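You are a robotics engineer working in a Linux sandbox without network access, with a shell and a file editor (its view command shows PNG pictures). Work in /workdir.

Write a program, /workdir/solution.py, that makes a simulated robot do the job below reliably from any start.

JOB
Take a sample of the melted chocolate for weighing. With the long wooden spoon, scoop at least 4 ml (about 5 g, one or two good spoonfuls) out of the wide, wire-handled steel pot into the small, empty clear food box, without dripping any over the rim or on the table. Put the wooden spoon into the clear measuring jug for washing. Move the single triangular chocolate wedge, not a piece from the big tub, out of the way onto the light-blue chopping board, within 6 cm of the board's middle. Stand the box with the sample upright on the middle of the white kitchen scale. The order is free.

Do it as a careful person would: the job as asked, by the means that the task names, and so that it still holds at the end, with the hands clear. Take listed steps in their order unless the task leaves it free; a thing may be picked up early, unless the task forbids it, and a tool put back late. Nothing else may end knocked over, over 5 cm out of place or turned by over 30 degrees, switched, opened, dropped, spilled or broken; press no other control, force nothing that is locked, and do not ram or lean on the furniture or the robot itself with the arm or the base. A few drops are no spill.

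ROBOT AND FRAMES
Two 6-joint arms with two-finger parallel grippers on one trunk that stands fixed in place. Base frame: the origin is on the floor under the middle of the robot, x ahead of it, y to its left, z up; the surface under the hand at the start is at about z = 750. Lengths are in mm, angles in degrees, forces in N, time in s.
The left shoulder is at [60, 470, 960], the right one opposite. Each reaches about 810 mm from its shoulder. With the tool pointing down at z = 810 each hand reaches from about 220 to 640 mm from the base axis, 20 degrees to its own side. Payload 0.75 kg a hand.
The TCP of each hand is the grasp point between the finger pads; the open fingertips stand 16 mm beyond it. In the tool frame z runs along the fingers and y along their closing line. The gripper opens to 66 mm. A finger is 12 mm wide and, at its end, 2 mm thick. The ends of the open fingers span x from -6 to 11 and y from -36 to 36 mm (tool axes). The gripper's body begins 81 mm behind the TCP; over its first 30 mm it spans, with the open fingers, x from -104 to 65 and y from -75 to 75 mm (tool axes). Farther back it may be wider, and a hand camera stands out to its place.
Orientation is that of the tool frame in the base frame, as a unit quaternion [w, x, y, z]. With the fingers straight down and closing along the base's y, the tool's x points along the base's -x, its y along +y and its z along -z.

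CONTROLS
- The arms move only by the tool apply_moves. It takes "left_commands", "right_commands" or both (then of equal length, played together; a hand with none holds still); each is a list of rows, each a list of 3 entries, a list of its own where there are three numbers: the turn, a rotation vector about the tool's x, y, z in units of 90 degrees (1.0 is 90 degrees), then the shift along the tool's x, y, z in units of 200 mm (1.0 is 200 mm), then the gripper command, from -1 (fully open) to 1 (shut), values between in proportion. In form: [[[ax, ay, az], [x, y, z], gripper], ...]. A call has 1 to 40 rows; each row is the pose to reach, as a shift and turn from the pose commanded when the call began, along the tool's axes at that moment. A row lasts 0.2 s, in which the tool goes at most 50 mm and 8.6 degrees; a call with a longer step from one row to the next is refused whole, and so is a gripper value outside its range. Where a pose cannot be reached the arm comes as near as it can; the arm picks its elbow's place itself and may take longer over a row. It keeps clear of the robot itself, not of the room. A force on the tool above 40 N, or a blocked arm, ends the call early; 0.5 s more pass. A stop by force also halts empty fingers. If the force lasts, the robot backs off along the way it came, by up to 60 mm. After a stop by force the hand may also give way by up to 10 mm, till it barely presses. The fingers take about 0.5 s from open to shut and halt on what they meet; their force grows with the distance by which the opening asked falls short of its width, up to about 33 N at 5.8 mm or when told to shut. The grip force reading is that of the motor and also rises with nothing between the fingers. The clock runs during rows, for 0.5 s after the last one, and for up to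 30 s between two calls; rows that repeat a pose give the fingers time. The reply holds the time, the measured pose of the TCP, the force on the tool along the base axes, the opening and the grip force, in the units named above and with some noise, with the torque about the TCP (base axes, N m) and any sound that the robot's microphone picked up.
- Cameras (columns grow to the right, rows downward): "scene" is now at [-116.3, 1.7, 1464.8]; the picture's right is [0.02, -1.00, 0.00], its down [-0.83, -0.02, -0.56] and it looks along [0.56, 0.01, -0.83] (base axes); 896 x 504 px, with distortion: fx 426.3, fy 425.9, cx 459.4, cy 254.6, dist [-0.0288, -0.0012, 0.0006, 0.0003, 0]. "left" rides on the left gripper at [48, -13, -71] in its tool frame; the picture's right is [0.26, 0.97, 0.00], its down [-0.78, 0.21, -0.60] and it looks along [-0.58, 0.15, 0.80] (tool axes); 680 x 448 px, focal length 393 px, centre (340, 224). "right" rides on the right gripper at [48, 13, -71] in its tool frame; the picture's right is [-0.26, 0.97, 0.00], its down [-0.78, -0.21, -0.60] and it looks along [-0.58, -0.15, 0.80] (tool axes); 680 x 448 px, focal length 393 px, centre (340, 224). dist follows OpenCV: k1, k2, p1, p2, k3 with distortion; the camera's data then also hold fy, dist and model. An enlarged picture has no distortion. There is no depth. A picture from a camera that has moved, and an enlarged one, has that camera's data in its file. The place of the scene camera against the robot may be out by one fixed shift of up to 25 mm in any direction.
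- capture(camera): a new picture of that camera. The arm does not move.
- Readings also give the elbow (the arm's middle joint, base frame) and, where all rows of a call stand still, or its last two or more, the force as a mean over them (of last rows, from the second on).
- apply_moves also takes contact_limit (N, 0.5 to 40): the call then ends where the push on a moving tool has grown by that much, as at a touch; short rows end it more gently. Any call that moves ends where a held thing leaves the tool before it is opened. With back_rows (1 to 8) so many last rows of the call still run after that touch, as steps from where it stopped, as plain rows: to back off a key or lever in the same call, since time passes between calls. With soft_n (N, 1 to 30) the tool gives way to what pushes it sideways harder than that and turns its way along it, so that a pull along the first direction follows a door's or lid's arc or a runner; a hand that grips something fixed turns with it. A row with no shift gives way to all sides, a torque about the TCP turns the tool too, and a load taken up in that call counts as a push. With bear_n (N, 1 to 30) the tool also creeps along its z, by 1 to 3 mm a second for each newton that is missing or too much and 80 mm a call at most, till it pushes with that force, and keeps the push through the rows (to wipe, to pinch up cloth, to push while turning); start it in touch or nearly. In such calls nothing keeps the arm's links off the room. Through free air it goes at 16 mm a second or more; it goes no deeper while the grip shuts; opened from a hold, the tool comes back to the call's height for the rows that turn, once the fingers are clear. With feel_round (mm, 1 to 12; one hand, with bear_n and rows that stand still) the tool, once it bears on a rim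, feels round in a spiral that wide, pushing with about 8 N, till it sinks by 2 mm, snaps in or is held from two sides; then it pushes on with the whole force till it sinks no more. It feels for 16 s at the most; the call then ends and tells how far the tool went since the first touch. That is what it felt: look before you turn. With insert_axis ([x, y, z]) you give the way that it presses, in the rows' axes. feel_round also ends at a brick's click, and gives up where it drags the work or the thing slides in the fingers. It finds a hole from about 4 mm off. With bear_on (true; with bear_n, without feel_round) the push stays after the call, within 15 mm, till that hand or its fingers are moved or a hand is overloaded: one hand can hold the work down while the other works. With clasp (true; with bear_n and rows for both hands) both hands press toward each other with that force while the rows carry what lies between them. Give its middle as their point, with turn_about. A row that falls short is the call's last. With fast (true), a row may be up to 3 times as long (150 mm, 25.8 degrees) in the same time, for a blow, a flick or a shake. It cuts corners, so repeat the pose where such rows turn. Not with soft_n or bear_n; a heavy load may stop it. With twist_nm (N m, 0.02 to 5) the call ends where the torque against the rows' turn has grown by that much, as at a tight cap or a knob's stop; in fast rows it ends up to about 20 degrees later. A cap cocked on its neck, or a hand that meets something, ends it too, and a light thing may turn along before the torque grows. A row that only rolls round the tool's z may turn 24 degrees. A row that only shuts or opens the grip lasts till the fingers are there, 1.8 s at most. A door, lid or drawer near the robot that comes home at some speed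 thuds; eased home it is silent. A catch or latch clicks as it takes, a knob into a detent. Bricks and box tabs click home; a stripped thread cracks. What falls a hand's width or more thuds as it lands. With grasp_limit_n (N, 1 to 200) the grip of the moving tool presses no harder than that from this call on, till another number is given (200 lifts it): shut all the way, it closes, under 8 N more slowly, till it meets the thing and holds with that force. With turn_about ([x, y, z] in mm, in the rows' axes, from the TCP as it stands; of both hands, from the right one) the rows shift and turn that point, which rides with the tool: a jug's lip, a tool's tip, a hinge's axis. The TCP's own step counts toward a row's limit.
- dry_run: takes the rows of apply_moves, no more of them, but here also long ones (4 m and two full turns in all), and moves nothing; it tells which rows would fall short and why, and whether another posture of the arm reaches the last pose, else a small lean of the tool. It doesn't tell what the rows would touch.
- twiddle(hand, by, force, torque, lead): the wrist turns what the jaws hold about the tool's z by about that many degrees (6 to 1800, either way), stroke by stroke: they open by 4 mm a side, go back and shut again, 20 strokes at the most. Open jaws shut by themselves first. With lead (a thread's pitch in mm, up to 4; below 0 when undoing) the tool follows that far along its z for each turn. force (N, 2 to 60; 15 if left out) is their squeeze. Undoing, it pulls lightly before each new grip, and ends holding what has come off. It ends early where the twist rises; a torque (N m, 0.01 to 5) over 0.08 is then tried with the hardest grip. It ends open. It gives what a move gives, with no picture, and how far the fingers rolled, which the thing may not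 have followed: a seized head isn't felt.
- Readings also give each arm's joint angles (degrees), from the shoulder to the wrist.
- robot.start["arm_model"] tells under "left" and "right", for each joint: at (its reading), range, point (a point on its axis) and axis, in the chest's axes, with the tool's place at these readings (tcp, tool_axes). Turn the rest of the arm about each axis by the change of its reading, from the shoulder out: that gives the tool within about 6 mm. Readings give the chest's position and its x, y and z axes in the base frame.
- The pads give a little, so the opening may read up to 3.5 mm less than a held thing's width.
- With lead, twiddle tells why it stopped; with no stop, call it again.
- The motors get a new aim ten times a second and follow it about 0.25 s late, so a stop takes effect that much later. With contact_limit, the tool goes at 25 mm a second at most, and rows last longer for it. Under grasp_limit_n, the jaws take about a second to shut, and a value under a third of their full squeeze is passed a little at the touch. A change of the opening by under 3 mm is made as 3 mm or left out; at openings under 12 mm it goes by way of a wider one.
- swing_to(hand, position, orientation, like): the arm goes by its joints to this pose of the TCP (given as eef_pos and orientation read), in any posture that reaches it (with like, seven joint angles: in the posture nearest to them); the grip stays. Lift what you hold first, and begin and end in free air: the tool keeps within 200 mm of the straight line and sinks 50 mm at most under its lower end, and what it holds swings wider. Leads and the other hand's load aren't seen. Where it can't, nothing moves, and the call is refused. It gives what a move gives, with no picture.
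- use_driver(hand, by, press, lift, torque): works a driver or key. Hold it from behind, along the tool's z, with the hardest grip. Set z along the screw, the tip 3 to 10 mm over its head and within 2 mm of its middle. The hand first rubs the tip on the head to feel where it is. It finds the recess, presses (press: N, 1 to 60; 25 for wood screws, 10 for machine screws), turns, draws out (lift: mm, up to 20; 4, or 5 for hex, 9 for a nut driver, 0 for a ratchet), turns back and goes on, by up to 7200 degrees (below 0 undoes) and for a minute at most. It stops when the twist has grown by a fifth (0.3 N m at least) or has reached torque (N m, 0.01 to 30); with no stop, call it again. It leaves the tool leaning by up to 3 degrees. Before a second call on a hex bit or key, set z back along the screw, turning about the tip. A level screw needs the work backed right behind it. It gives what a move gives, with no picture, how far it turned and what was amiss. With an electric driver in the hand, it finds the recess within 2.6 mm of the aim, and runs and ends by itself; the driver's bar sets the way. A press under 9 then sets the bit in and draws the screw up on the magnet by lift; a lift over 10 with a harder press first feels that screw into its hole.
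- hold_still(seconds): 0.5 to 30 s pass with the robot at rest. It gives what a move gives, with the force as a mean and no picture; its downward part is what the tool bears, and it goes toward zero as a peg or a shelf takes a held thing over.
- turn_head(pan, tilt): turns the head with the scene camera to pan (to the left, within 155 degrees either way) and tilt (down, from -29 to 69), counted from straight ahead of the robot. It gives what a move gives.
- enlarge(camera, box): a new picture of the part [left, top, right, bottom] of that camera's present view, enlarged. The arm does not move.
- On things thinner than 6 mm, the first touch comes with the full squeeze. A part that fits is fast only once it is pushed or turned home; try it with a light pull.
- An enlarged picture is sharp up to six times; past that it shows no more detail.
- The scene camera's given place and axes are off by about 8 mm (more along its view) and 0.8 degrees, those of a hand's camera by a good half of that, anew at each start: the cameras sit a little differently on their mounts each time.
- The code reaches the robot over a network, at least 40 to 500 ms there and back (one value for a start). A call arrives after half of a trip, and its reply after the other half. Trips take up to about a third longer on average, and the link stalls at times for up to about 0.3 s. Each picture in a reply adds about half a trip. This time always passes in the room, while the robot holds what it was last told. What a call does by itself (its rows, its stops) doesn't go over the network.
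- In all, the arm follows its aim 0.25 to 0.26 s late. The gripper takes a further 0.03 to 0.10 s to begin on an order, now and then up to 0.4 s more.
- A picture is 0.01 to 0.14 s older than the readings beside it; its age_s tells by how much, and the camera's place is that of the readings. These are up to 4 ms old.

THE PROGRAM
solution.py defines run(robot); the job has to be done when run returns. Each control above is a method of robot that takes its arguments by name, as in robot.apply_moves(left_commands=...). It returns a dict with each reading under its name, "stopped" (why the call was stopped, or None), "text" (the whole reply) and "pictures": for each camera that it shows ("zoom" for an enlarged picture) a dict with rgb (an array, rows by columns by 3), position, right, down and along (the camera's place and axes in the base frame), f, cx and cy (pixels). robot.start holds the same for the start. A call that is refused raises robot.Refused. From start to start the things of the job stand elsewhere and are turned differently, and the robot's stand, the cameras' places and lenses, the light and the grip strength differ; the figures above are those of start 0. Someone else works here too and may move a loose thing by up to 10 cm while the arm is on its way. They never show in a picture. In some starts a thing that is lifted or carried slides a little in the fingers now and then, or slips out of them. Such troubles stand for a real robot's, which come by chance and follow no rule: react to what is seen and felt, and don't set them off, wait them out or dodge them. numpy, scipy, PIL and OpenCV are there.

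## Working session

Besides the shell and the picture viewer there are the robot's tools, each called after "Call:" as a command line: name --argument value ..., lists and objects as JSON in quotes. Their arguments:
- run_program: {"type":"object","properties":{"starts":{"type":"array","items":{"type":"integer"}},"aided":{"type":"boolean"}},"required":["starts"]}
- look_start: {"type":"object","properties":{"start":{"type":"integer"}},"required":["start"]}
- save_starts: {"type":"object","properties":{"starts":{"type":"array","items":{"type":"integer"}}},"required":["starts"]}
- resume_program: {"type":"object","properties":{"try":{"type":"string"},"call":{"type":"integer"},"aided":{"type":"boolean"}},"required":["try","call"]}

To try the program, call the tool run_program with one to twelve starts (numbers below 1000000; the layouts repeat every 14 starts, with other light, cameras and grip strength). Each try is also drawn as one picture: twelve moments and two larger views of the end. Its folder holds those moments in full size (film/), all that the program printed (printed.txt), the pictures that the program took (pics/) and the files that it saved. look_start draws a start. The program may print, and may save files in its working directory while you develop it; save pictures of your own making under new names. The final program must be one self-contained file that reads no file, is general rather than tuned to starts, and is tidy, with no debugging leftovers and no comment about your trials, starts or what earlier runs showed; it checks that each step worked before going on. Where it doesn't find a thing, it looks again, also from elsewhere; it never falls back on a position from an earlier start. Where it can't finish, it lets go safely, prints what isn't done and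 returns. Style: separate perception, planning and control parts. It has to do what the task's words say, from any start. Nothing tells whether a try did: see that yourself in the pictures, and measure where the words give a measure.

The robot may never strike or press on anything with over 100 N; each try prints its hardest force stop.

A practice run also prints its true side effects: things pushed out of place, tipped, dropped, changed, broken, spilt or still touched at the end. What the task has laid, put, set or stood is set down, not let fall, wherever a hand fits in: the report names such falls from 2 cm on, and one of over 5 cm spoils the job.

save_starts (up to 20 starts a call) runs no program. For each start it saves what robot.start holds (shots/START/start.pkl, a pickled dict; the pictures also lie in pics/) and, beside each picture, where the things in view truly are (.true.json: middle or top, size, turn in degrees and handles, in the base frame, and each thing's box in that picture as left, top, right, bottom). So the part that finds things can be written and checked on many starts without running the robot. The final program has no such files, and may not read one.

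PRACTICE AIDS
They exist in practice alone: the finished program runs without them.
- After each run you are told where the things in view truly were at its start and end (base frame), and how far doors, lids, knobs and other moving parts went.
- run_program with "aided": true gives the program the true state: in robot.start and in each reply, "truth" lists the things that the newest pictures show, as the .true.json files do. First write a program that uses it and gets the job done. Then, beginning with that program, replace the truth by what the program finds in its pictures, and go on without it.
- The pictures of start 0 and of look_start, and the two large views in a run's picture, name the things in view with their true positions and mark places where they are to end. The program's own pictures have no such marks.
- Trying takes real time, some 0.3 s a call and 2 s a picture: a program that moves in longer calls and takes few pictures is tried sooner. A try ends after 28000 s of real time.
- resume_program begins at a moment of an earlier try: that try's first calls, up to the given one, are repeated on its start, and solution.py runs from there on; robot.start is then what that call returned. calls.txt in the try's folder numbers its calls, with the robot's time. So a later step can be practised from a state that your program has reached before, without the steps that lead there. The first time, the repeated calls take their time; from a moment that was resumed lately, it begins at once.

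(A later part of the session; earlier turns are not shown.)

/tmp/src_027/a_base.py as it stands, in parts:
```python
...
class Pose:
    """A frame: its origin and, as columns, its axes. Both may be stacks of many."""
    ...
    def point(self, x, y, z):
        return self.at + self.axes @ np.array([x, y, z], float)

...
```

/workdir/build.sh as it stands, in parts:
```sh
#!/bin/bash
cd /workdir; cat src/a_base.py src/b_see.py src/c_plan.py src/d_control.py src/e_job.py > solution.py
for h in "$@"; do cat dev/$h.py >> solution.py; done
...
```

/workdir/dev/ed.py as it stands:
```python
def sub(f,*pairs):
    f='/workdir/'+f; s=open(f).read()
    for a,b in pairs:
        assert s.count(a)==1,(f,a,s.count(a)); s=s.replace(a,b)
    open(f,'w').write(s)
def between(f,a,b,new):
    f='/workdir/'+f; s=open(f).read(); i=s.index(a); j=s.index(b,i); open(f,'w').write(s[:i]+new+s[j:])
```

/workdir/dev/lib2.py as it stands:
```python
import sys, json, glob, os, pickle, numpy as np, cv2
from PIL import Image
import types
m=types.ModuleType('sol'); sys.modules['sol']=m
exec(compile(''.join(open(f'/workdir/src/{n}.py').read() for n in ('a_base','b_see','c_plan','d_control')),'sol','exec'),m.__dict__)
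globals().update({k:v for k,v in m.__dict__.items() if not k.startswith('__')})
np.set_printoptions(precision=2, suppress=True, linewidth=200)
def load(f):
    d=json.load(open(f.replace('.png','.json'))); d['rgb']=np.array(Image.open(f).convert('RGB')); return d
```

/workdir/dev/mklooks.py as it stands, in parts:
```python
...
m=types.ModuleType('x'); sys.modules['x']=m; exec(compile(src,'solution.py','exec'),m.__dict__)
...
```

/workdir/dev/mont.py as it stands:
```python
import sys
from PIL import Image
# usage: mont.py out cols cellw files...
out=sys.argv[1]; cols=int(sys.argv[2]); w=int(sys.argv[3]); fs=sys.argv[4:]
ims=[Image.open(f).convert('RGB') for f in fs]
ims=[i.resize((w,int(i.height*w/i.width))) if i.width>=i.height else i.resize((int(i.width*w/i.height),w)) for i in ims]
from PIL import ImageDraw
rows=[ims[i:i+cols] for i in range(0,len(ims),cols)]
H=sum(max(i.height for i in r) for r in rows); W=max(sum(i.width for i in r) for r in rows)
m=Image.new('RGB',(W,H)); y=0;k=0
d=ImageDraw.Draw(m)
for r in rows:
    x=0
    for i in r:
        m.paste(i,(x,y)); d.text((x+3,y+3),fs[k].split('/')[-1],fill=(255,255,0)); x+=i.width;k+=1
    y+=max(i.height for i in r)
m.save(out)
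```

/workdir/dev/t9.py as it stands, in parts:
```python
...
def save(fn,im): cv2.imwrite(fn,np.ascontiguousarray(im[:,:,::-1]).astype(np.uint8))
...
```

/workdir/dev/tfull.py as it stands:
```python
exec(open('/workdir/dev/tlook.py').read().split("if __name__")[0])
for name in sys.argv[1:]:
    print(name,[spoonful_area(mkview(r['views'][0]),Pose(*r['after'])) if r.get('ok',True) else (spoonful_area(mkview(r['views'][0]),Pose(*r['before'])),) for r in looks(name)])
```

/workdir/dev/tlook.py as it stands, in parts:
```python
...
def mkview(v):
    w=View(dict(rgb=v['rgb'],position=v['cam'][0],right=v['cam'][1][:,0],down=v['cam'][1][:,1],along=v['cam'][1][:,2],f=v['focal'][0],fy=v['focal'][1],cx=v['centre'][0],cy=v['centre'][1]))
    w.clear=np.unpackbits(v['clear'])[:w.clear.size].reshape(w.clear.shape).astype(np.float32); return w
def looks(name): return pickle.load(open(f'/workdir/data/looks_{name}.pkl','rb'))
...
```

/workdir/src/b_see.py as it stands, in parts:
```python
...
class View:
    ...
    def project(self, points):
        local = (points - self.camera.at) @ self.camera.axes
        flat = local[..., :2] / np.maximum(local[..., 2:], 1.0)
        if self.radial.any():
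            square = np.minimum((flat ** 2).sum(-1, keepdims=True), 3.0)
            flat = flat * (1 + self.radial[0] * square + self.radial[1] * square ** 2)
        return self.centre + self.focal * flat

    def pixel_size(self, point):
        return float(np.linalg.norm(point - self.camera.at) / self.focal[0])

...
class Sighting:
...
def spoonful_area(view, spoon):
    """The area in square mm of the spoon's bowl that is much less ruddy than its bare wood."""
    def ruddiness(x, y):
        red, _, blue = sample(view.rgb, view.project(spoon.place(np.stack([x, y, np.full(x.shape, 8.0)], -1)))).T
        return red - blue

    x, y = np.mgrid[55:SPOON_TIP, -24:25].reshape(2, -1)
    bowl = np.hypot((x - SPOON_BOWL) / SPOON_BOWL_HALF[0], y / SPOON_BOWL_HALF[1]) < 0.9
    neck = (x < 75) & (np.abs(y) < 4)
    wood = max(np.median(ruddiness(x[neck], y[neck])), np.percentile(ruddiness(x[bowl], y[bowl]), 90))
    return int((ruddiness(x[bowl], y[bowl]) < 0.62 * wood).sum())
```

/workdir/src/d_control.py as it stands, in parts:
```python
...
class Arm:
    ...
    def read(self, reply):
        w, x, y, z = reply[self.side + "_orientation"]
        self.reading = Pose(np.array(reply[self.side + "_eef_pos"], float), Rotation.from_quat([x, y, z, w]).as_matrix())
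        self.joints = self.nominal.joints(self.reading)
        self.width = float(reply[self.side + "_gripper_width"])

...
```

View /tmp/m.png

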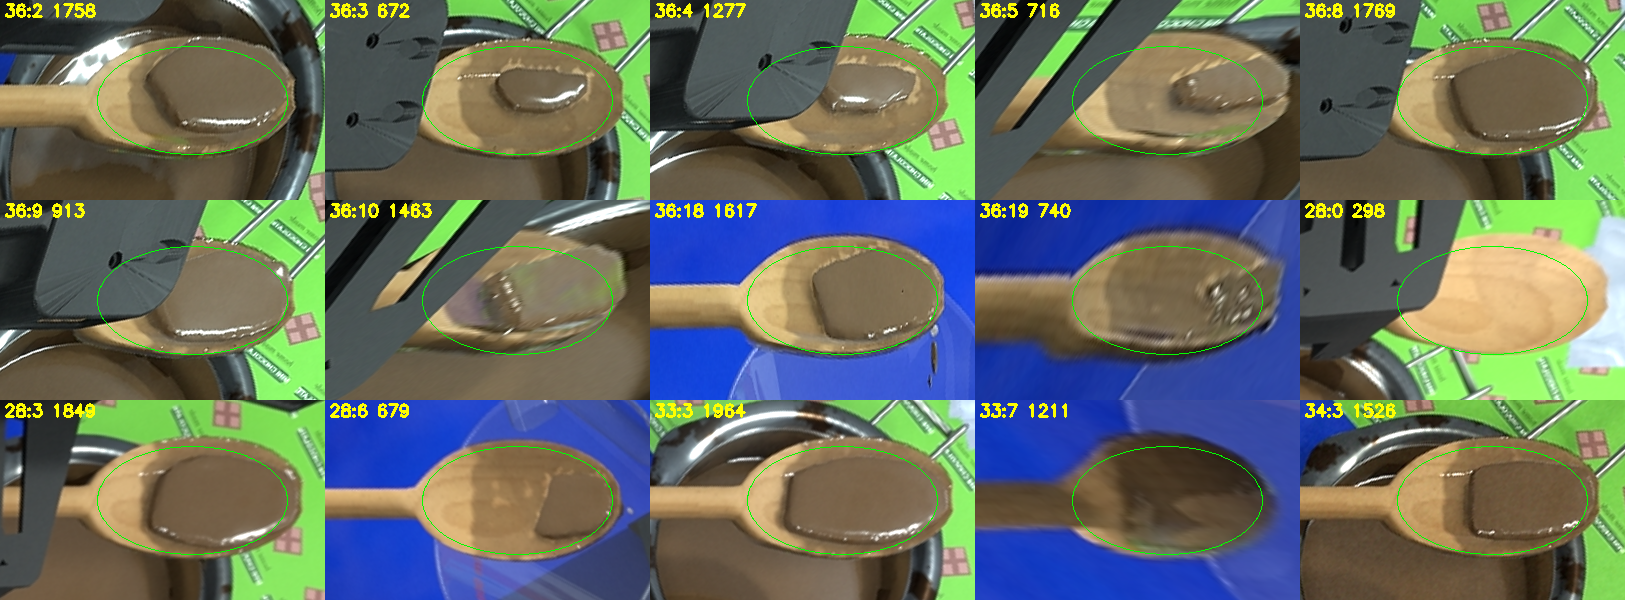

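```bash
cd /workdir; python3 - <<'E'
exec(open('/workdir/dev/ed.py').read())
between('src/b_see.py',"    wood = max(np.median","\n\n" if 0 else "0.62 * wood).sum())","""    inside = ruddiness(x[bowl], y[bowl])
    wood = max(np.median(ruddiness(x[neck], y[neck])), np.percentile(inside, 90))
    return int(((0.1 * wood < inside) & (inside < """)
sub('src/b_see.py',("0.62 * wood).sum())","0.62 * wood)).sum())"))
E
tail -16 src/b_see.py; python3 dev/tfull.py 021_start25 024_start25 025_start16 026_start15 027_start{28,33,34,36}; ./build.sh hook
```

```text
def spoonful_area(view, spoon):
    """The area in square mm of the spoon's bowl that is much less ruddy than its bare wood."""
    def ruddiness(x, y):
        red, _, blue = sample(view.rgb, view.project(spoon.place(np.stack([x, y, np.full(x.shape, 8.0)], -1)))).T
        return red - blue

    x, y = np.mgrid[55:SPOON_TIP, -24:25].reshape(2, -1)
    bowl = np.hypot((x - SPOON_BOWL) / SPOON_BOWL_HALF[0], y / SPOON_BOWL_HALF[1]) < 0.9
    neck = (x < 75) & (np.abs(y) < 4)
    inside = ruddiness(x[bowl], y[bowl])
    wood = max(np.median(ruddiness(x[neck], y[neck])), np.percentile(inside, 90))
    return int(((0.1 * wood < inside) & (inside < 0.62 * wood)).sum())


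021_start25 [38, 85, 1807, 1966, 1968, 50, 2, 1158, 12, 3, 21, 23, 6, 949, 10, 3]
024_start25 [0, 13, 1573, 1716, 1723, 115, 10, 246, 17, 5, 120, 96]
025_start16 [7, 23, 1737, 1793, 1784, 132, 49, 853, 3, 0, 112, 188]
026_start15 [5, 68, 1750, 1898, 1921, 276, 199]
027_start28 [49, 13, (1762,), 1844, (1844,), (1944,), 679, 263]
027_start33 [0, 39, 1790, 1958, 1919, 25, 0, 1207]
027_start34 [0, 18, 1497, 1524, 1540, 173, 0, 7]
027_start36 [84, 95, 1738, 637, 567, 549, 1747, (1775,), 1767, 227, 1140, 1753, 1900, (1564,), (1407,), (1491,), (1499,), (1498,), 1616, 737]
```

Call:
run_program --starts '[28,36,39,29,30,31,32,35]' --aided true

```text
start 28: the program ran to its end; ended at 302 s after 159 calls; force stops 0; side effects: none; picture: runs/028_start28/film.png
truly, at the start (base frame, mm): wooden spoon middle [370.0, -230.0, 758.0], turned 0.0 degrees; melting pot middle [399.0, -84.0, 784.0], turned -91.0 degrees; food box middle [350.0, 72.0, 780.0], turned 175.0 degrees; measuring jug middle [366.0, -355.0, 822.0], turned 0.0 degrees; chocolate wedge middle [381.0, 243.0, 779.0], turned -90.0 degrees; chopping board top [607.0, 163.0, 758.0], turned -93.0 degrees; kitchen scale pan top [378.0, 250.0, 768.0], turned -90.0 degrees; kitchen scale tare button middle [274.0, 195.0, 769.0], slid to -0.0 (shut 0.0, open 2.0); kitchen scale middle [360.0, 250.0, 759.0], turned -90.0 degrees
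truly, at the end (base frame, mm): wooden spoon middle [366.0, -390.0, 879.0], turned 111.0 degrees; melting pot middle [399.0, -84.0, 784.0], turned -91.0 degrees; food box middle [386.0, 252.0, 798.0], turned -180.0 degrees; measuring jug middle [366.0, -355.0, 822.0], turned 0.0 degrees; chocolate wedge middle [597.0, 165.0, 769.0], turned -91.0 degrees; chopping board top [604.0, 166.0, 758.0], turned -93.0 degrees; kitchen scale pan top [378.0, 250.0, 768.0], turned -90.0 degrees; kitchen scale middle [360.0, 250.0, 759.0], turned -90.0 degrees; kitchen scale tare button middle [274.0, 195.0, 769.0], slid to -0.0 (shut 0.0, open 2.0); filled mould middle [589.0, 475.0, 753.0], turned 2.0 degrees
truly, parts that move: kitchen scale tare button slides from 0 (shut) to 2 (open) mm: -0 at the start, -0 to -0 on the way, -0 at the end; gas knob turns from 0 (shut) to 170 (open) degrees: 0 at the start, 0 to 0 on the way, 0 at the end; cartridge lever slides from 0 (shut) to 34 (open) mm: 34 at the start, 34 to 34 on the way, 34 at the end; cartridge cover turns from 0 (shut) to 100 (open) degrees: -0 at the start, -0 to -0 on the way, -0 at the end
Trouble: the right arm was stopped: stopped in row 10 (right hand): the held thing left the tool; the commanded pose is now the measured one
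The job is done.

start 36: the program ran to its end; ended at 413 s after 212 calls; force stops 0; side effects: none; picture: runs/028_start36/film.png
truly, at the start (base frame, mm): wooden spoon middle [420.0, -180.0, 758.0], turned 0.0 degrees; melting pot middle [529.0, -50.0, 784.0], turned 90.0 degrees; food box middle [397.0, 98.0, 780.0], turned 3.0 degrees; measuring jug middle [415.0, -290.0, 822.0], turned 172.0 degrees; chocolate wedge middle [431.0, 293.0, 779.0], turned -90.0 degrees; chopping board top [657.0, 213.0, 758.0], turned -93.0 degrees; kitchen scale pan top [428.0, 300.0, 768.0], turned -90.0 degrees; kitchen scale tare button middle [324.0, 245.0, 769.0], slid to -0.0 (shut 0.0, open 2.0); kitchen scale middle [410.0, 300.0, 759.0], turned -90.0 degrees
truly, at the end (base frame, mm): wooden spoon middle [396.0, -310.0, 880.0], turned 15.0 degrees; melting pot middle [529.0, -50.0, 784.0], turned 90.0 degrees; food box middle [432.0, 292.0, 798.0], turned 1.0 degrees; measuring jug middle [416.0, -290.0, 822.0], turned 172.0 degrees; chocolate wedge middle [644.0, 221.0, 769.0], turned 61.0 degrees; chopping board top [656.0, 213.0, 758.0], turned -93.0 degrees; kitchen scale pan top [428.0, 301.0, 768.0], turned -90.0 degrees; kitchen scale middle [410.0, 301.0, 759.0], turned -90.0 degrees; kitchen scale tare button middle [324.0, 246.0, 769.0], slid to -0.0 (shut 0.0, open 2.0)
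truly, parts that move: kitchen scale tare button slides from 0 (shut) to 2 (open) mm: -0 at the start, -0 to -0 on the way, -0 at the end; gas knob turns from 0 (shut) to 170 (open) degrees: 0 at the start, 0 to 0 on the way, 0 at the end; cartridge lever slides from 0 (shut) to 34 (open) mm: 34 at the start, 34 to 34 on the way, 34 at the end; cartridge cover turns from 0 (shut) to 100 (open) degrees: -0 at the start, -0 to -0 on the way, -0 at the end
Trouble: the spoon comes up empty
Trouble: no free way to carry the spoon
Trouble: no free way to carry the spoon
The job is done.

start 39: the program ran to its end; ended at 235 s after 128 calls; force stops 0; side effects: none; picture: runs/028_start39/film.png
truly, at the start (base frame, mm): wooden spoon middle [370.0, -180.0, 758.0], turned 0.0 degrees; melting pot middle [386.0, -25.0, 784.0], turned -85.0 degrees; food box middle [361.0, 132.0, 780.0], turned -14.0 degrees; measuring jug middle [349.0, -295.0, 822.0], turned 9.0 degrees; chocolate wedge middle [381.0, 293.0, 779.0], turned -90.0 degrees; chopping board top [607.0, 213.0, 758.0], turned -93.0 degrees; kitchen scale pan top [378.0, 300.0, 768.0], turned -90.0 degrees; kitchen scale tare button middle [274.0, 245.0, 769.0], slid to -0.0 (shut 0.0, open 2.0); kitchen scale middle [360.0, 300.0, 759.0], turned -90.0 degrees; chopping board middle [608.0, 225.0, 754.0], turned -93.0 degrees
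truly, at the end (base frame, mm): wooden spoon middle [342.0, -335.0, 879.0], turned 99.0 degrees; melting pot middle [386.0, -25.0, 784.0], turned -85.0 degrees; food box middle [382.0, 307.0, 798.0], turned 1.0 degrees; measuring jug middle [349.0, -295.0, 822.0], turned 9.0 degrees; chocolate wedge middle [599.0, 224.0, 769.0], turned 15.0 degrees; chopping board top [607.0, 213.0, 758.0], turned -93.0 degrees; kitchen scale pan top [378.0, 300.0, 768.0], turned -90.0 degrees; kitchen scale middle [360.0, 300.0, 759.0], turned -90.0 degrees; kitchen scale tare button middle [274.0, 245.0, 769.0], slid to -0.0 (shut 0.0, open 2.0); filled mould middle [589.0, 525.0, 753.0], turned 2.0 degrees
truly, parts that move: kitchen scale tare button slides from 0 (shut) to 2 (open) mm: -0 at the start, -0 to -0 on the way, -0 at the end; gas knob turns from 0 (shut) to 170 (open) degrees: 0 at the start, 0 to 0 on the way, 0 at the end; cartridge lever slides from 0 (shut) to 34 (open) mm: 34 at the start, 34 to 34 on the way, 34 at the end; cartridge cover turns from 0 (shut) to 100 (open) degrees: -0 at the start, -0 to -0 on the way, -0 at the end
The job is done.

start 29: the program ran to its end; ended at 284 s after 161 calls; force stops 0; side effects: none; picture: runs/028_start29/film.png
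truly, at the start (base frame, mm): wooden spoon middle [420.0, -180.0, 758.0], turned 0.0 degrees; melting pot middle [529.0, -50.0, 784.0], turned 90.0 degrees; food box middle [461.0, 125.0, 780.0], turned -174.0 degrees; measuring jug middle [475.0, -280.0, 822.0], turned 0.0 degrees; chocolate wedge middle [431.0, 293.0, 779.0], turned -90.0 degrees; chopping board top [657.0, 213.0, 758.0], turned -93.0 degrees; kitchen scale pan top [428.0, 300.0, 768.0], turned -90.0 degrees; kitchen scale tare button middle [324.0, 245.0, 769.0], slid to -0.0 (shut 0.0, open 2.0); kitchen scale middle [410.0, 300.0, 759.0], turned -90.0 degrees
truly, at the end (base frame, mm): wooden spoon middle [475.0, -315.0, 879.0], turned 110.0 degrees; melting pot middle [530.0, -50.0, 784.0], turned 90.0 degrees; food box middle [428.0, 303.0, 798.0], turned 180.0 degrees; measuring jug middle [475.0, -280.0, 822.0], turned 0.0 degrees; chocolate wedge middle [649.0, 227.0, 769.0], turned 62.0 degrees; chopping board top [657.0, 213.0, 758.0], turned -93.0 degrees; kitchen scale pan top [428.0, 300.0, 768.0], turned -90.0 degrees; kitchen scale middle [410.0, 300.0, 759.0], turned -90.0 degrees; kitchen scale tare button middle [324.0, 245.0, 769.0], slid to -0.0 (shut 0.0, open 2.0)
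truly, parts that move: kitchen scale tare button slides from 0 (shut) to 2 (open) mm: -0 at the start, -0 to -0 on the way, -0 at the end; gas knob turns from 0 (shut) to 170 (open) degrees: 0 at the start, 0 to 0 on the way, 0 at the end; cartridge lever slides from 0 (shut) to 34 (open) mm: 34 at the start, 34 to 34 on the way, 34 at the end; cartridge cover turns from 0 (shut) to 100 (open) degrees: -0 at the start, -0 to -0 on the way, -0 at the end; dial turns from 0 (shut) to 355 (open) degrees: 0 at the start, 0 to 0 on the way, 0 at the end
Trouble: the right arm was stopped: stopped in row 12 (right hand): the held thing left the tool; the commanded pose is now the measured one
The job is done.

start 30: the program ran to its end; ended at 257 s after 125 calls; force stops 0; side effects: none; picture: runs/028_start30/film.png
truly, at the start (base frame, mm): wooden spoon middle [370.0, -180.0, 758.0], turned 0.0 degrees; melting pot middle [479.0, -50.0, 784.0], turned 90.0 degrees; food box middle [306.0, 94.0, 780.0], turned 2.0 degrees; measuring jug middle [425.0, -280.0, 822.0], turned 0.0 degrees; chocolate wedge middle [381.0, 293.0, 779.0], turned -90.0 degrees; chopping board top [607.0, 213.0, 758.0], turned -93.0 degrees; kitchen scale pan top [378.0, 300.0, 768.0], turned -90.0 degrees; kitchen scale tare button middle [274.0, 245.0, 769.0], slid to -0.0 (shut 0.0, open 2.0); kitchen scale middle [360.0, 300.0, 759.0], turned -90.0 degrees; chopping board middle [608.0, 225.0, 754.0], turned -93.0 degrees
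truly, at the end (base frame, mm): wooden spoon middle [425.0, -315.0, 879.0], turned 112.0 degrees; melting pot middle [479.0, -50.0, 784.0], turned 90.0 degrees; food box middle [375.0, 287.0, 798.0], turned 2.0 degrees; measuring jug middle [425.0, -280.0, 822.0], turned 0.0 degrees; chocolate wedge middle [601.0, 211.0, 769.0], turned -92.0 degrees; chopping board top [607.0, 213.0, 758.0], turned -93.0 degrees; kitchen scale pan top [378.0, 300.0, 768.0], turned -90.0 degrees; kitchen scale middle [360.0, 300.0, 759.0], turned -90.0 degrees; kitchen scale tare button middle [274.0, 245.0, 769.0], slid to -0.0 (shut 0.0, open 2.0); filled mould middle [589.0, 525.0, 753.0], turned 2.0 degrees
truly, parts that move: kitchen scale tare button slides from 0 (shut) to 2 (open) mm: -0 at the start, -0 to -0 on the way, -0 at the end; gas knob turns from 0 (shut) to 170 (open) degrees: 0 at the start, 0 to 0 on the way, 0 at the end; cartridge lever slides from 0 (shut) to 34 (open) mm: 34 at the start, 34 to 34 on the way, 34 at the end; cartridge cover turns from 0 (shut) to 100 (open) degrees: -0 at the start, -0 to -0 on the way, -0 at the end; dial turns from 0 (shut) to 355 (open) degrees: 0 at the start, 0 to 0 on the way, 0 at the end
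The job is done.

start 31: the program ran to its end; ended at 238 s after 131 calls; force stops 0; side effects: none; picture: runs/028_start31/film.png
truly, at the start (base frame, mm): wooden spoon middle [370.0, -230.0, 758.0], turned 0.0 degrees; melting pot middle [432.0, -100.0, 784.0], turned -86.0 degrees; food box middle [335.0, 86.0, 780.0], turned -173.0 degrees; measuring jug middle [455.0, -349.0, 822.0], turned 0.0 degrees; chocolate wedge middle [381.0, 243.0, 779.0], turned -90.0 degrees; chopping board top [607.0, 163.0, 758.0], turned -93.0 degrees; kitchen scale pan top [378.0, 250.0, 768.0], turned -90.0 degrees; kitchen scale tare button middle [274.0, 195.0, 769.0], slid to -0.0 (shut 0.0, open 2.0); kitchen scale middle [360.0, 250.0, 759.0], turned -90.0 degrees
truly, at the end (base frame, mm): wooden spoon middle [424.0, -314.0, 879.0], turned -69.0 degrees; melting pot middle [432.0, -100.0, 784.0], turned -86.0 degrees; food box middle [385.0, 240.0, 798.0], turned -180.0 degrees; measuring jug middle [454.0, -349.0, 822.0], turned 0.0 degrees; chocolate wedge middle [598.0, 159.0, 769.0], turned -90.0 degrees; chopping board top [607.0, 163.0, 758.0], turned -93.0 degrees; kitchen scale pan top [378.0, 250.0, 768.0], turned -90.0 degrees; kitchen scale middle [360.0, 250.0, 759.0], turned -90.0 degrees; kitchen scale tare button middle [274.0, 195.0, 769.0], slid to -0.0 (shut 0.0, open 2.0); filled mould middle [589.0, 475.0, 753.0], turned 2.0 degrees
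truly, parts that move: kitchen scale tare button slides from 0 (shut) to 2 (open) mm: -0 at the start, -0 to -0 on the way, -0 at the end; gas knob turns from 0 (shut) to 170 (open) degrees: 0 at the start, 0 to 0 on the way, 0 at the end; cartridge lever slides from 0 (shut) to 34 (open) mm: 34 at the start, 34 to 34 on the way, 34 at the end; cartridge cover turns from 0 (shut) to 100 (open) degrees: -0 at the start, -0 to -0 on the way, -0 at the end
The job is done.

start 32: the program ran to its end; ended at 250 s after 128 calls; force stops 0; side effects: none; picture: runs/028_start32/film.png
truly, at the start (base frame, mm): wooden spoon middle [370.0, -180.0, 758.0], turned 0.0 degrees; melting pot middle [479.0, -50.0, 784.0], turned 90.0 degrees; food box middle [330.0, 105.0, 780.0], turned 165.0 degrees; measuring jug middle [425.0, -280.0, 822.0], turned 0.0 degrees; chocolate wedge middle [381.0, 293.0, 779.0], turned -90.0 degrees; chopping board top [607.0, 213.0, 758.0], turned -93.0 degrees; kitchen scale pan top [378.0, 300.0, 768.0], turned -90.0 degrees; kitchen scale tare button middle [274.0, 245.0, 769.0], slid to -0.0 (shut 0.0, open 2.0); kitchen scale middle [360.0, 300.0, 759.0], turned -90.0 degrees
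truly, at the end (base frame, mm): wooden spoon middle [425.0, -315.0, 879.0], turned 109.0 degrees; melting pot middle [479.0, -50.0, 784.0], turned 90.0 degrees; food box middle [379.0, 306.0, 798.0], turned -180.0 degrees; measuring jug middle [425.0, -280.0, 822.0], turned 0.0 degrees; chocolate wedge middle [599.0, 228.0, 769.0], turned 16.0 degrees; chopping board top [607.0, 213.0, 758.0], turned -93.0 degrees; kitchen scale pan top [378.0, 300.0, 768.0], turned -90.0 degrees; kitchen scale middle [360.0, 300.0, 759.0], turned -90.0 degrees; kitchen scale tare button middle [274.0, 245.0, 769.0], slid to -0.0 (shut 0.0, open 2.0); filled mould middle [589.0, 525.0, 753.0], turned 2.0 degrees
truly, parts that move: kitchen scale tare button slides from 0 (shut) to 2 (open) mm: -0 at the start, -0 to -0 on the way, -0 at the end; gas knob turns from 0 (shut) to 170 (open) degrees: 0 at the start, 0 to 0 on the way, 0 at the end; cartridge lever slides from 0 (shut) to 34 (open) mm: 34 at the start, 34 to 34 on the way, 34 at the end; cartridge cover turns from 0 (shut) to 100 (open) degrees: -0 at the start, -0 to -0 on the way, -0 at the end
The job is done.

start 35: the program ran to its end; ended at 291 s after 130 calls; force stops 0; side effects: none; picture: runs/028_start35/film.png
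truly, at the start (base frame, mm): wooden spoon middle [292.0, -181.0, 758.0], turned -88.0 degrees; melting pot middle [479.0, -50.0, 784.0], turned 90.0 degrees; food box middle [384.0, 112.0, 780.0], turned 165.0 degrees; measuring jug middle [425.0, -280.0, 822.0], turned 0.0 degrees; chocolate wedge middle [381.0, 293.0, 779.0], turned -90.0 degrees; chopping board top [607.0, 213.0, 758.0], turned -93.0 degrees; kitchen scale pan top [378.0, 300.0, 768.0], turned -90.0 degrees; kitchen scale tare button middle [274.0, 245.0, 769.0], slid to -0.0 (shut 0.0, open 2.0); kitchen scale middle [360.0, 300.0, 759.0], turned -90.0 degrees; chopping board middle [608.0, 225.0, 754.0], turned -93.0 degrees
truly, at the end (base frame, mm): wooden spoon middle [429.0, -313.0, 879.0], turned 119.0 degrees; melting pot middle [479.0, -50.0, 784.0], turned 90.0 degrees; food box middle [385.0, 301.0, 798.0], turned 180.0 degrees; measuring jug middle [425.0, -280.0, 822.0], turned 0.0 degrees; chocolate wedge middle [600.0, 223.0, 769.0], turned 30.0 degrees; chopping board top [607.0, 213.0, 758.0], turned -93.0 degrees; kitchen scale pan top [378.0, 300.0, 768.0], turned -90.0 degrees; kitchen scale middle [360.0, 300.0, 759.0], turned -90.0 degrees; kitchen scale tare button middle [274.0, 245.0, 769.0], slid to -0.0 (shut 0.0, open 2.0); filled mould middle [589.0, 525.0, 753.0], turned 2.0 degrees
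truly, parts that move: kitchen scale tare button slides from 0 (shut) to 2 (open) mm: -0 at the start, -0 to -0 on the way, -0 at the end; gas knob turns from 0 (shut) to 170 (open) degrees: 0 at the start, 0 to 0 on the way, 0 at the end; cartridge lever slides from 0 (shut) to 34 (open) mm: 34 at the start, 34 to 34 on the way, 34 at the end; cartridge cover turns from 0 (shut) to 100 (open) degrees: -0 at the start, -0 to -0 on the way, -0 at the end; dial turns from 0 (shut) to 355 (open) degrees: 0 at the start, 0 to 0 on the way, 0 at the end
The job is done.
```

```bash
cd /workdir; for r in runs/028_*; do echo $r $(grep -h -E 'SPOONFUL|PUDDLE|LEANING|end ' $r/say.txt | sed -E 's/\[[0-9]+ [0-9]+s\] //' | tr '\n' ' '); done; grep -v -E 'align|find|mount|touch' runs/028_start36/say.txt | cut -c1-215
```

```text
runs/028_start28 SPOONFUL 1769 PUDDLE 1641.5 LEANING 1.4 end 745s real
runs/028_start29 SPOONFUL 1614 PUDDLE 1261.5 LEANING 1.41 end 700s real
runs/028_start30 SPOONFUL 1851 PUDDLE 1694.5 LEANING 1.39 end 630s real
runs/028_start31 SPOONFUL 2043 PUDDLE 1823.0 LEANING 1.33 end 665s real
runs/028_start32 SPOONFUL 1767 PUDDLE 1856.5 LEANING 1.4 end 635s real
runs/028_start35 SPOONFUL 1837 PUDDLE 2124.5 LEANING 1.39 end 676s real
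runs/028_start36 SPOONFUL 208 SPOONFUL 11 SPOONFUL 0 SPOONFUL 21 SPOONFUL 1290 SPOONFUL 1168 SPOONFUL 1734 SPOONFUL 1864 PUDDLE 1957.0 LEANING 1.38 end 1215s real
runs/028_start39 SPOONFUL 1785 PUDDLE 2100.5 LEANING 1.37 end 560s real
[22 40s] took chocolate wedge w 47.5 q [21. 46. 76.  9. 89. 16.] tool in thing [ 1.4 -7.5 21.9] z [-0.47, 0.03, -0.88] ([431.0, 292.0, 780.0], -90.0, 0)
[30 57s] set down [654.4 229.2 758. ] was ([643.0, 220.0, 799.0], 60.0, 2)
[38 72s] side [0.85, 0.92]
[59 111s] took wooden spoon w 11.2 q [ 54.  32. 107. -29.  47.  74.] tool in thing [-76.    1.8  17.3] z [0.28, -0.17, -0.95] ([420.0, -182.0, 758.0], 0.0, 1)
[64 119s] look pot 1.09/0.8 1.11/0.8 surprise [ 1.3 -4.2  0.9] tip [ 30.1  -7.5 146.8] pitch 8.6 tilt 11 err [ 2.  -0.3  0.2] true tilt 9 hold [ 1. -0. -0. -6. -0.  1.]
[67 124s] look pot 0.95/0.9 1.08/1.0 surprise [-11.2 -30.3 -32.1] tip [  1.7 -17.5  35.3] pitch 46.8 tilt 49 err [ 2.9 -0.1 -0.4] true tilt 52 hold [ 1. -0.  1.  6. 11. -1.]
[71 134s] look pot 1.18/0.8 1.08/0.7 surprise [ -3.3   3.1 -24.4] tip [41.4  3.4 47.6] pitch 9.0 tilt 10 err [2.9 0.4 0. ] true tilt 14 hold [ 0. -0.  4.  8. 17. -3.]
[76 144s] look pot 1.12/0.8 1.13/0.7 surprise [-0.3 -0.3 -7.2] tip [42.8 -0.2 85.9] pitch 2.7 tilt 3 err [ 2.5  0.  -0. ] true tilt 8 hold [-0. -0.  4.  9. 18. -3.]
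[76 144s] SPOONFUL 208
[79 148s] look pot 1.07/0.7 1.13/0.8 surprise [ 0.8  0.7 -3.9] tip [ 39.6  -0.6 119.2] pitch 8.5 tilt 9 err [ 4.8 -0.7 -0.6] true tilt 11 hold [-1.  0.  4. 10. 19. -4.]
[82 154s] look pot 1.05/0.9 1.10/0.9 surprise [-5.2  1.3  2.5] tip [27.1  0.8 76.3] pitch 36.0 tilt 36 err [ 2.4 -0.7  0.8] true tilt 37 hold [ 2.  0.  4.  8. 19. -4.]
[86 164s] look pot 1.23/0.6 1.04/0.7 surprise [ -4.    1.3 -25.8] tip [38.4  3.4 47.1] pitch 9.7 tilt 10 err [3.7 0.3 0.3] true tilt 12 hold [ 3.  0.  5.  9. 25. -4.]
[93 174s] look pot 0.97/0.7 0.78/0.7 1.12/0.6 1.17/0.7 surprise [-0.1 -1.9 -3.1] tip [41.4 -3.8 90.9] pitch 1.5 tilt 2 err [ 4.7  0.2 -0.2] true tilt 7 hold [ 2.  0.  5. 10. 26. -5.]
[93 174s] SPOONFUL 11
[93 174s] TROUBLE Trouble('the spoon comes up empty') ['add_spoonful', 'fill_spoon'] {'spoon': ([390.0, -97.0, 847.0], 24.0, 7), 'wedge': ([644.0, 221.0, 769.0], 61.0, 0), 'd box': ([397.0, 98.0, 780.0], 3.0, 0), 'g
[99 180s] look pot 1.09/0.6 1.19/0.7 surprise [1.2 2.1 3.3] tip [ 43.1  -3.  112.5] pitch 1.1 tilt 2 err [ 3.8 -0.4 -0.8] true tilt 6 hold [ 2.  0.  5. 10. 26. -5.]
[99 180s] SPOONFUL 0
[102 193s] look pot 1.05/0.6 1.15/0.7 surprise [-1.  -1.4 -4.4] tip [ 35.8  -0.1 114.3] pitch 8.9 tilt 9 err [3.7 0.3 0.4] true tilt 10 hold [ 2.  0.  5. 10. 26. -5.]
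[105 200s] look pot 1.04/0.9 1.12/0.9 surprise [-0.7  1.1  1.3] tip [29.5  0.5 72. ] pitch 35.7 tilt 36 err [ 1.9 -0.4  0.9] true tilt 36 hold [ 3.  0.  6.  9. 26. -5.]
[109 210s] look pot 1.28/0.6 1.05/0.7 surprise [ -4.8  -0.3 -26.4] tip [36.8  2.2 48.3] pitch 9.3 tilt 9 err [3.2 0.2 0.4] true tilt 11 hold [ 5.  0.  7.  8. 32. -5.]
[114 220s] look pot 1.00/0.7 0.78/0.7 surprise [  8.6  -3.9 -16.4] tip [48.9 -6.3 73.5] pitch 7.0 tilt 10 err [11.   1.7 -1.5] true tilt 7 hold [-4.  0.  9.  3. 38. -0.]
[114 220s] SPOONFUL 21
[117 224s] look pot 1.09/0.7 1.07/0.7 surprise [-6.6  4.4 15.3] tip [ 32.8   4.8 138.3] pitch 2.8 tilt 7 err [ 5.5 -0.   0.7] true tilt 13 hold [ 3.  0.  7.  8. 33. -4.]
[120 230s] look pot 0.99/0.8 0.99/0.9 surprise [-10.7  -5.  -13.4] tip [16.2 -2.  55.8] pitch 40.4 tilt 40 err [ 1.1 -0.5  1.2] true tilt 42 hold [ 1.  1.  3.  6. 35. -4.]
[124 240s] look pot 1.27/0.7 1.07/0.7 surprise [ -6.6   1.8 -16.1] tip [37.3  2.7 59.2] pitch 5.7 tilt 6 err [4.3 1.1 0.1] true tilt 9 hold [ 3.  0.  4.  6. 37. -4.]
[129 250s] look pot 0.99/0.7 0.78/0.7 surprise [  5.4  -4.3 -14.6] tip [45.7 -6.6 76.3] pitch 5.8 tilt 9 err [ 7.9  0.  -2.6] true tilt 7 hold [-3.  0.  6.  2. 42. -0.]
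[129 250s] SPOONFUL 1290
[129 250s] TROUBLE Trouble('no free way to carry the spoon') ['add_spoonful', 'pour', 'transit', 'level_transit', 'easiest'] {'spoon': ([391.0, -94.0, 846.0], 23.0, 7), 'wedge': ([644.0, 221.0, 769.0], 61.0, 0), 'd 
[135 255s] look pot 1.11/0.7 1.14/0.7 surprise [-3.2  4.3 16.7] tip [ 43.6   0.9 120.8] pitch 1.6 tilt 2 err [ 4.3  0.4 -0.1] true tilt 7 hold [-1.  0.  4.  7. 37. -4.]
[135 255s] SPOONFUL 1168
[138 267s] look pot 1.12/0.7 1.12/0.7 surprise [-0.  -1.9 -2.6] tip [ 36.2  -1.2 118.9] pitch 8.1 tilt 8 err [ 4.9  0.  -0.1] true tilt 10 hold [-0.  1.  4.  7. 38. -5.]
[141 273s] look pot 1.10/0.5 1.08/0.8 surprise [0.5 0.2 5.9] tip [28.4  0.1 77.4] pitch 35.1 tilt 35 err [ 1.8 -0.5  2. ] true tilt 36 hold [ 3.  0.  5.  7. 37. -4.]
[145 282s] look pot 1.24/0.7 1.05/0.7 surprise [ -2.4  -0.6 -10.9] tip [38.7  1.5 62.2] pitch 5.4 tilt 5 err [3.6 0.4 0.2] true tilt 9 hold [ 4.  0.  7.  7. 38. -5.]
[150 292s] look pot 1.06/0.7 0.74/0.7 surprise [ 17.7  -2.8 -21. ] tip [57.6 -7.7 73. ] pitch 4.2 tilt 4 err [ 20.    2.  -12.1] true tilt 6 hold [ 3.  0. 22.  8. 42. -4.]
[150 292s] SPOONFUL 1734
[150 292s] TROUBLE Trouble('no free way to carry the spoon') ['add_spoonful', 'pour', 'transit', 'level_transit', 'easiest'] {'spoon': ([390.0, -93.0, 848.0], 23.0, 6), 'wedge': ([644.0, 221.0, 769.0], 61.0, 0), 'd 
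[156 297s] look pot 1.05/0.7 0.81/0.7 surprise [ -6.2   2.5 -20.5] tip [50.9 -3.2 82.8] pitch 8.2 tilt 12 err [ 16.2  -2.  -14. ] true tilt 11 hold [ 9.  0. 23. -1. 46. -1.]
[156 297s] SPOONFUL 1864
[159 309s] look box 1.18/0.7 0.97/0.7 surprise [-10.9  -8.6   4.3] tip [ 17.8  -5.8 101.2] pitch 1.5 tilt 7 err [ 6.8 -1.1 -0.9] true tilt 15 hold [ 5.  1. 11.  5. 46. -4.]
[165 331s] look box 1.21/0.7 1.11/0.7 surprise [-0.  -0.2 -2. ] tip [29.4 -9.3 92.1] pitch 2.1 tilt 4 err [ 5.5 -0.8 -0.5] true tilt 10 hold [ 4.  1. 10.  6. 47. -4.]
[167 336s] PUDDLE 1957.0
[171 342s] look jug 1.26/0.8 1.01/0.5 surprise [-5.7  7.   0.7] tip [ 37.2   1.4 193.9] pitch 6.7 tilt 7 err [-0.3  2.5  0.4] true tilt 10 hold [ 2.  2.  8.  6. 47. -5.]
[174 349s] look jug 1.09/0.9 0.99/0.6 surprise [-13.4  -4.7  -4.9] tip [ -1.6 -16.9 164.6] pitch 68.0 tilt 68 err [ 0.1  2.2 -1. ] true tilt 69 hold [ 2.  2.  6.  6. 49. -5.]
[180 364s] LEANING 1.38
[196 391s] took food box w 6.1 q [49. 50. 62.  1. 72. 53.] tool in thing [  3.  -42.   47.4] z [0.0, 0.0, -1.0] ([397.0, 95.0, 780.0], 3.0, 0)
[206 406s] set down [440.2 312.6 768. ] was ([428.0, 290.0, 813.0], 1.0, 12)
[212 410s] end 1215s real
```

```bash
cd /workdir; python3 dev/mont.py /tmp/m.png 4 480 $(for r in runs/028_*; do ls $r/pics/*zoom.png | tail -1; done)
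```

```text
(no output)
```

View /tmp/m.png

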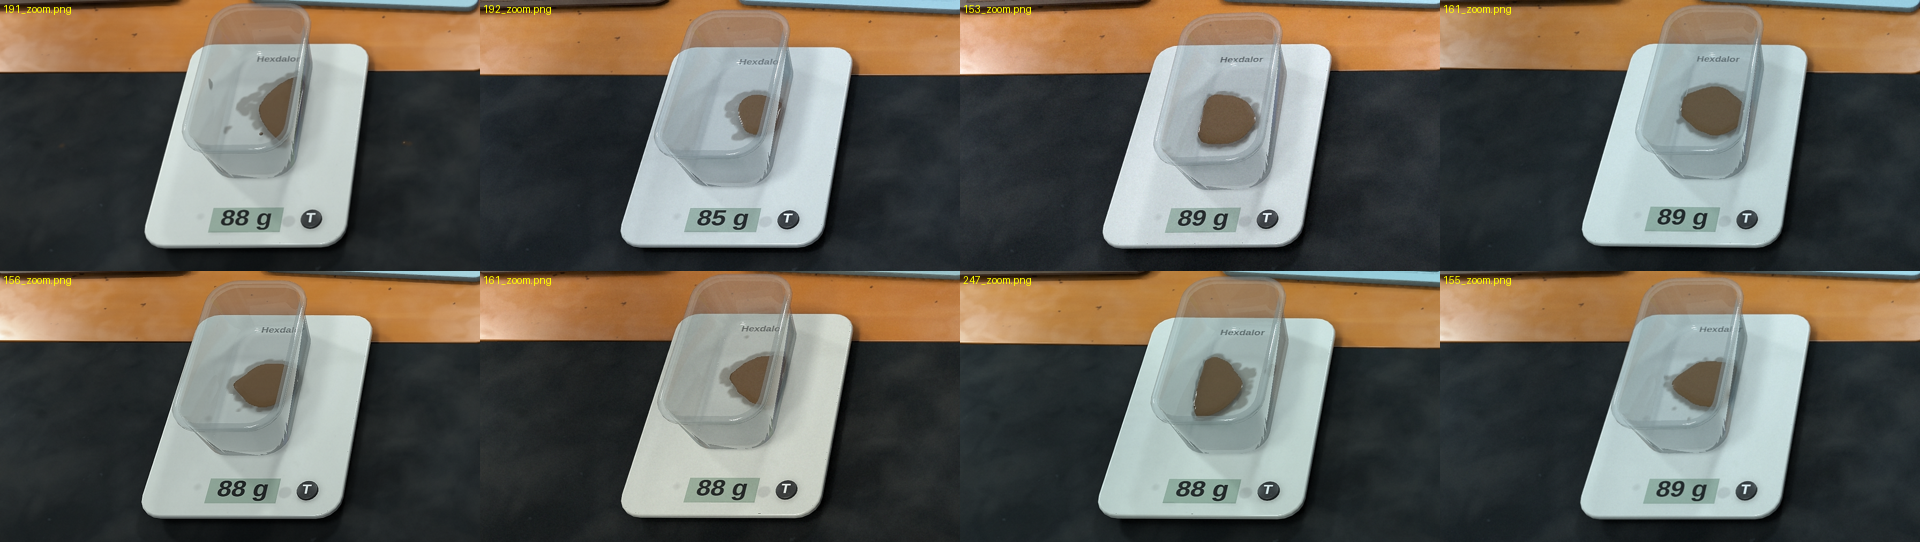

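```bash
cd /workdir; grep -v -E 'align|find|mount|touch' runs/028_start29/say.txt | cut -c1-215; for r in runs/028_* runs/027_*; do echo $r $(grep 'took wooden' $r/say.txt | tail -1 | sed -E 's/.*spoon (w [0-9.]+).*thing (\[[^]]*\]) z (\[[^]]*\]).*/\1 \2 \3/') $(grep ' look ' $r/say.txt | head -9 | sed -E 's/.*hold \[ *(-?[0-9]+)\. +(-?[0-9]+)\. +(-?[0-9]+)\. +(-?[0-9]+)\. +(-?[0-9]+)\..*/r\4p\5/' | tr '\n' ' '); done; grep -h 'rows' runs/028_start36/log.txt | sed -n '45,46p' | cut -c1-200
```

```text
[20 33s] took chocolate wedge w 47.9 q [23. 45. 80.  7. 83. 17.] tool in thing [ 1.4 -7.5 19.1] z [-0.47, 0.03, -0.88] ([431.0, 289.0, 780.0], -89.0, 0)
[31 51s] set down [652.6 210.5 758. ] was ([649.0, 222.0, 798.0], 60.0, 16)
[39 65s] side [0.78, 0.96]
[60 98s] took wooden spoon w 10.7 q [ 49.  31. 108. -27.  36.  68.] tool in thing [-44.    0.9  17.4] z [0.28, -0.08, -0.96] ([421.0, -182.0, 758.0], 0.0, 1)
[61 101s] TROUBLE Trouble('the right arm was stopped: stopped in row 12 (right hand): the held thing left the tool; the commanded pose is now the measured one') ['add_spoonful', 'take_spoon', 'reach', 'follow', 'fol
[88 149s] took wooden spoon w 10.7 q [ 50.  25. 120. -27.  26.  72.] tool in thing [-60.   -0.   17.2] z [0.28, 0.0, -0.96] ([397.0, -192.0, 758.0], 0.0, 0)
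[93 156s] look pot 1.11/0.9 1.19/0.8 surprise [-3.7 -0.6 12. ] tip [ 32.6  -0.5 168.1] pitch 5.6 tilt 7 err [0.6 1.5 1.6] true tilt 6 hold [ 2.  0. -2. -4. -2.  1.]
[96 160s] look pot 1.14/0.9 1.09/0.9 surprise [-6.3 -0.4 -1.6] tip [24.7  1.9 69.8] pitch 36.1 tilt 36 err [-3.3  1.7  3.5] true tilt 37 hold [ 1.  0.  0. -3. -3.  1.]
[100 168s] look pot 1.19/0.7 1.00/0.7 surprise [3.2 0.5 0.9] tip [42.5 -0.1 65.2] pitch 3.7 tilt 4 err [2.7 1.4 1. ] true tilt 9 hold [-0.  0.  1. -2. -3.  1.]
[105 177s] look pot 1.10/0.7 1.19/0.7 surprise [ 0.5 -0.6 -0.3] tip [42.5 -1.9 90.3] pitch 1.3 tilt 2 err [2.8 1.5 0.7] true tilt 7 hold [-0.  0.  1. -1. -3.  1.]
[105 177s] SPOONFUL 1614
[108 184s] look box 1.14/0.8 1.06/0.7 surprise [  3.2   0.4 -14.2] tip [32.   6.8 84.7] pitch 4.6 tilt 5 err [ 4.6  2.7 -0.5] true tilt 8 hold [-3. -0.  1.  1.  1.  0.]
[114 204s] look box 1.15/0.8 1.12/0.7 surprise [ 0.5 -1.4  0.4] tip [29.1 10.9 90.3] pitch 1.4 tilt 1 err [4.5 3.1 0.1] true tilt 4 hold [-2.  0.  1.  2.  1.  0.]
[116 210s] PUDDLE 1261.5
[121 219s] look jug 1.15/0.9 1.07/0.8 surprise [ 3.4 -4.4 -8.3] tip [ 33.8  -1.2 167.2] pitch 10.7 tilt 11 err [-6.1  1.7  4.9] true tilt 12 hold [-1.  0.  1.  2.  3.  1.]
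[124 225s] look jug 1.19/0.8 1.20/0.5 surprise [-4.7  1.4 -2.2] tip [ 11.4   4.5 162.1] pitch 65.0 tilt 65 err [-6.8  4.3  2.4] true tilt 64 hold [-1.  0. -1.  2.  4.  0.]
[130 241s] LEANING 1.41
[146 266s] took food box w 6.1 q [38. 42. 78. -2. 60. 44.] tool in thing [ 3.  42.  45.4] z [0.0, 0.0, -1.0] ([461.0, 128.0, 780.0], -174.0, 0)
[155 278s] set down [432.5 292.3 768. ] was ([425.0, 303.0, 820.0], -180.0, 9)
[161 282s] end 700s real
runs/028_start28 w 11.0 [-60. 2.6 16.9] [0.28, -0.25, -0.93] r7p-1 r8p-1 r9p-2 r11p-0 r11p0 r12p0 r12p2 r13p2
runs/028_start29 w 10.7 [-60. -0. 17.2] [0.28, 0.0, -0.96] r-4p-2 r-3p-3 r-2p-3 r-1p-3 r1p1 r2p1 r2p3 r2p4
runs/028_start30 w 10.6 [-44. 0.9 17.6] [0.28, -0.08, -0.96] r-3p-3 r-1p-3 r0p-5 r1p-5 r2p-5 r2p-5 r3p-4 r3p-3
runs/028_start31 w 10.5 [-41.8 -0.9 18. ] [0.14, 0.09, -0.99] r-5p-0 r-5p-0 r-4p-2 r-4p-3 r-4p-2 r-4p-2 r-4p-2 r-4p-3
runs/028_start32 w 10.8 [-44. 0.9 17.6] [0.28, -0.08, -0.96] r-4p-0 r-4p-0 r-2p-2 r-1p-3 r0p-3 r1p-3 r1p-3 r2p-1
runs/028_start35 w 10.6 [-44. -0. 17.2] [0.28, 0.0, -0.96] r3p1 r2p2 r2p2 r2p1 r2p1 r3p9 r2p9 r2p10
runs/028_start36 w 11.2 [-76. 1.8 17.3] [0.28, -0.17, -0.95] r-6p-0 r6p11 r8p17 r9p18 r10p19 r8p19 r9p25 r10p26 r10p26
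runs/028_start39 w 10.9 [-44. 2.6 18. ] [0.28, -0.25, -0.93] r-4p-0 r-4p-1 r-4p-2 r-5p-3 r-5p-2 r-5p-2 r-7p-3 r-8p-3
runs/027_start28 w 10.6 [-44.7 -0. 16.7] [0.14, 0.0, -0.99] r-5p-0 r-4p-0 r-3p-2 r-0p6 r0p6
runs/027_start33 w 11.1 [-62.9 -0. 16.6] [0.28, 0.0, -0.96] r-4p-1 r-3p-1 r-2p-3 r-1p-4 r-1p-4 r-0p-4 r0p-4 r0p-4
runs/027_start34 w 10.9 [-44.7 0.9 15.8] [0.14, -0.09, -0.99] r2p4 r3p4 r4p5 r4p5 r5p5 r5p5 r8p15 r8p16
runs/027_start36 w 11.2 [-78.9 1.6 16.5] [0.28, -0.17, -0.95] r-10p2 r-12p2 r-23p3 r-23p3 r-23p3 r-24p4 r-24p4 r-24p4 r-23p4
runs/027_start39
80 154.3 apply_moves right rows 10 {} p [356.9, -119.4, 972.3] F [-12.2, -13.4, -5.9] w 10.9 32.9  | 
83 160.2 apply_moves right rows 11 {} p [359.0, -118.4, 904.7] F [2.0, 2.0, 5.2] w 11.5 33.2  | 
```

```bash
cd /workdir; (python3 dev/mklooks.py runs/028_start29 & python3 dev/mklooks.py runs/028_start36; wait) 2>&1 | tail -2; python3 - <<'E'
exec(open('/workdir/dev/tlook.py').read().split("if __name__")[0])
L=looks('028_start29'); ims=[]
for j in (0,1):
  row=[]
  for k in (2,3,4,5):
    r=L[k]; v=mkview(r['views'][j]); sp=Pose(*r['after']); c=v.project(sp.point(100,0,-10)); h=int(85/v.pixel_size(sp.at))
    M=np.array([[240/h,0,240-c[0]*240/h],[0,240/h,190-c[1]*240/h]]); row.append(cv2.warpAffine(np.clip(v.rgb*1.2,0,255).astype(np.uint8),M,(480,380),flags=cv2.INTER_CUBIC))
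  ims.append(np.hstack(row))
last=[np.array(Image.open(sorted(glob.glob(f'/workdir/runs/027_start{n}/pics/*zoom.png'))[-1]).convert('RGB').resize((480,270))) for n in (33,34)]
ims.append(np.hstack(last+[last[0]*0]*2))
Image.fromarray(np.vstack(ims)).save('/tmp/m.png')
E
grep -h -E 'SPOONFUL|PUDDLE' runs/027_start3[34]/say.txt; for r in runs/028_* runs/027_start3[34]; do echo $r $(grep ' look ' $r/say.txt | head -6 | tail -4 | sed -E 's/.*pitch ([-0-9.]+) tilt ([0-9]+).*true tilt ([0-9]+).*/p\1,t\2,T\3/' | tr '\n' ' '); done
```

```text
The job is done.
/workdir/runs/028_start36 27
[71 119s] SPOONFUL 1964
[81 150s] PUDDLE 1966.5
[98 188s] SPOONFUL 1526
[108 219s] PUDDLE 1757.5
runs/028_start28 p2.5,t3,T9 p3.2,t4,T10 p0.8,t1,T8 p1.5,t2,T7
runs/028_start29 p3.7,t4,T9 p1.3,t2,T7 p4.6,t5,T8 p1.4,t1,T4
runs/028_start30 p1.3,t2,T8 p1.5,t2,T8 p0.5,t1,T6 p1.0,t1,T6
runs/028_start31 p0.7,t1,T7 p0.7,t1,T6 p0.7,t1,T4 p1.3,t1,T5
runs/028_start32 p1.0,t2,T12 p0.7,t2,T10 p1.6,t2,T8 p1.3,t1,T7
runs/028_start35 p2.2,t2,T5 p0.9,t1,T5 p1.2,t1,T5 p8.9,t9,T10
runs/028_start36 p9.0,t10,T14 p2.7,t3,T8 p8.5,t9,T11 p36.0,t36,T37
runs/028_start39 p1.5,t2,T3 p0.7,t1,T4 p0.8,t1,T4 p1.0,t1,T4
runs/027_start33 p0.9,t2,T9 p0.8,t1,T7 p0.9,t1,T6 p1.3,t1,T5
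runs/027_start34 p4.5,t5,T9 p1.2,t2,T7 p0.9,t1,T6 p1.2,t1,T5
```

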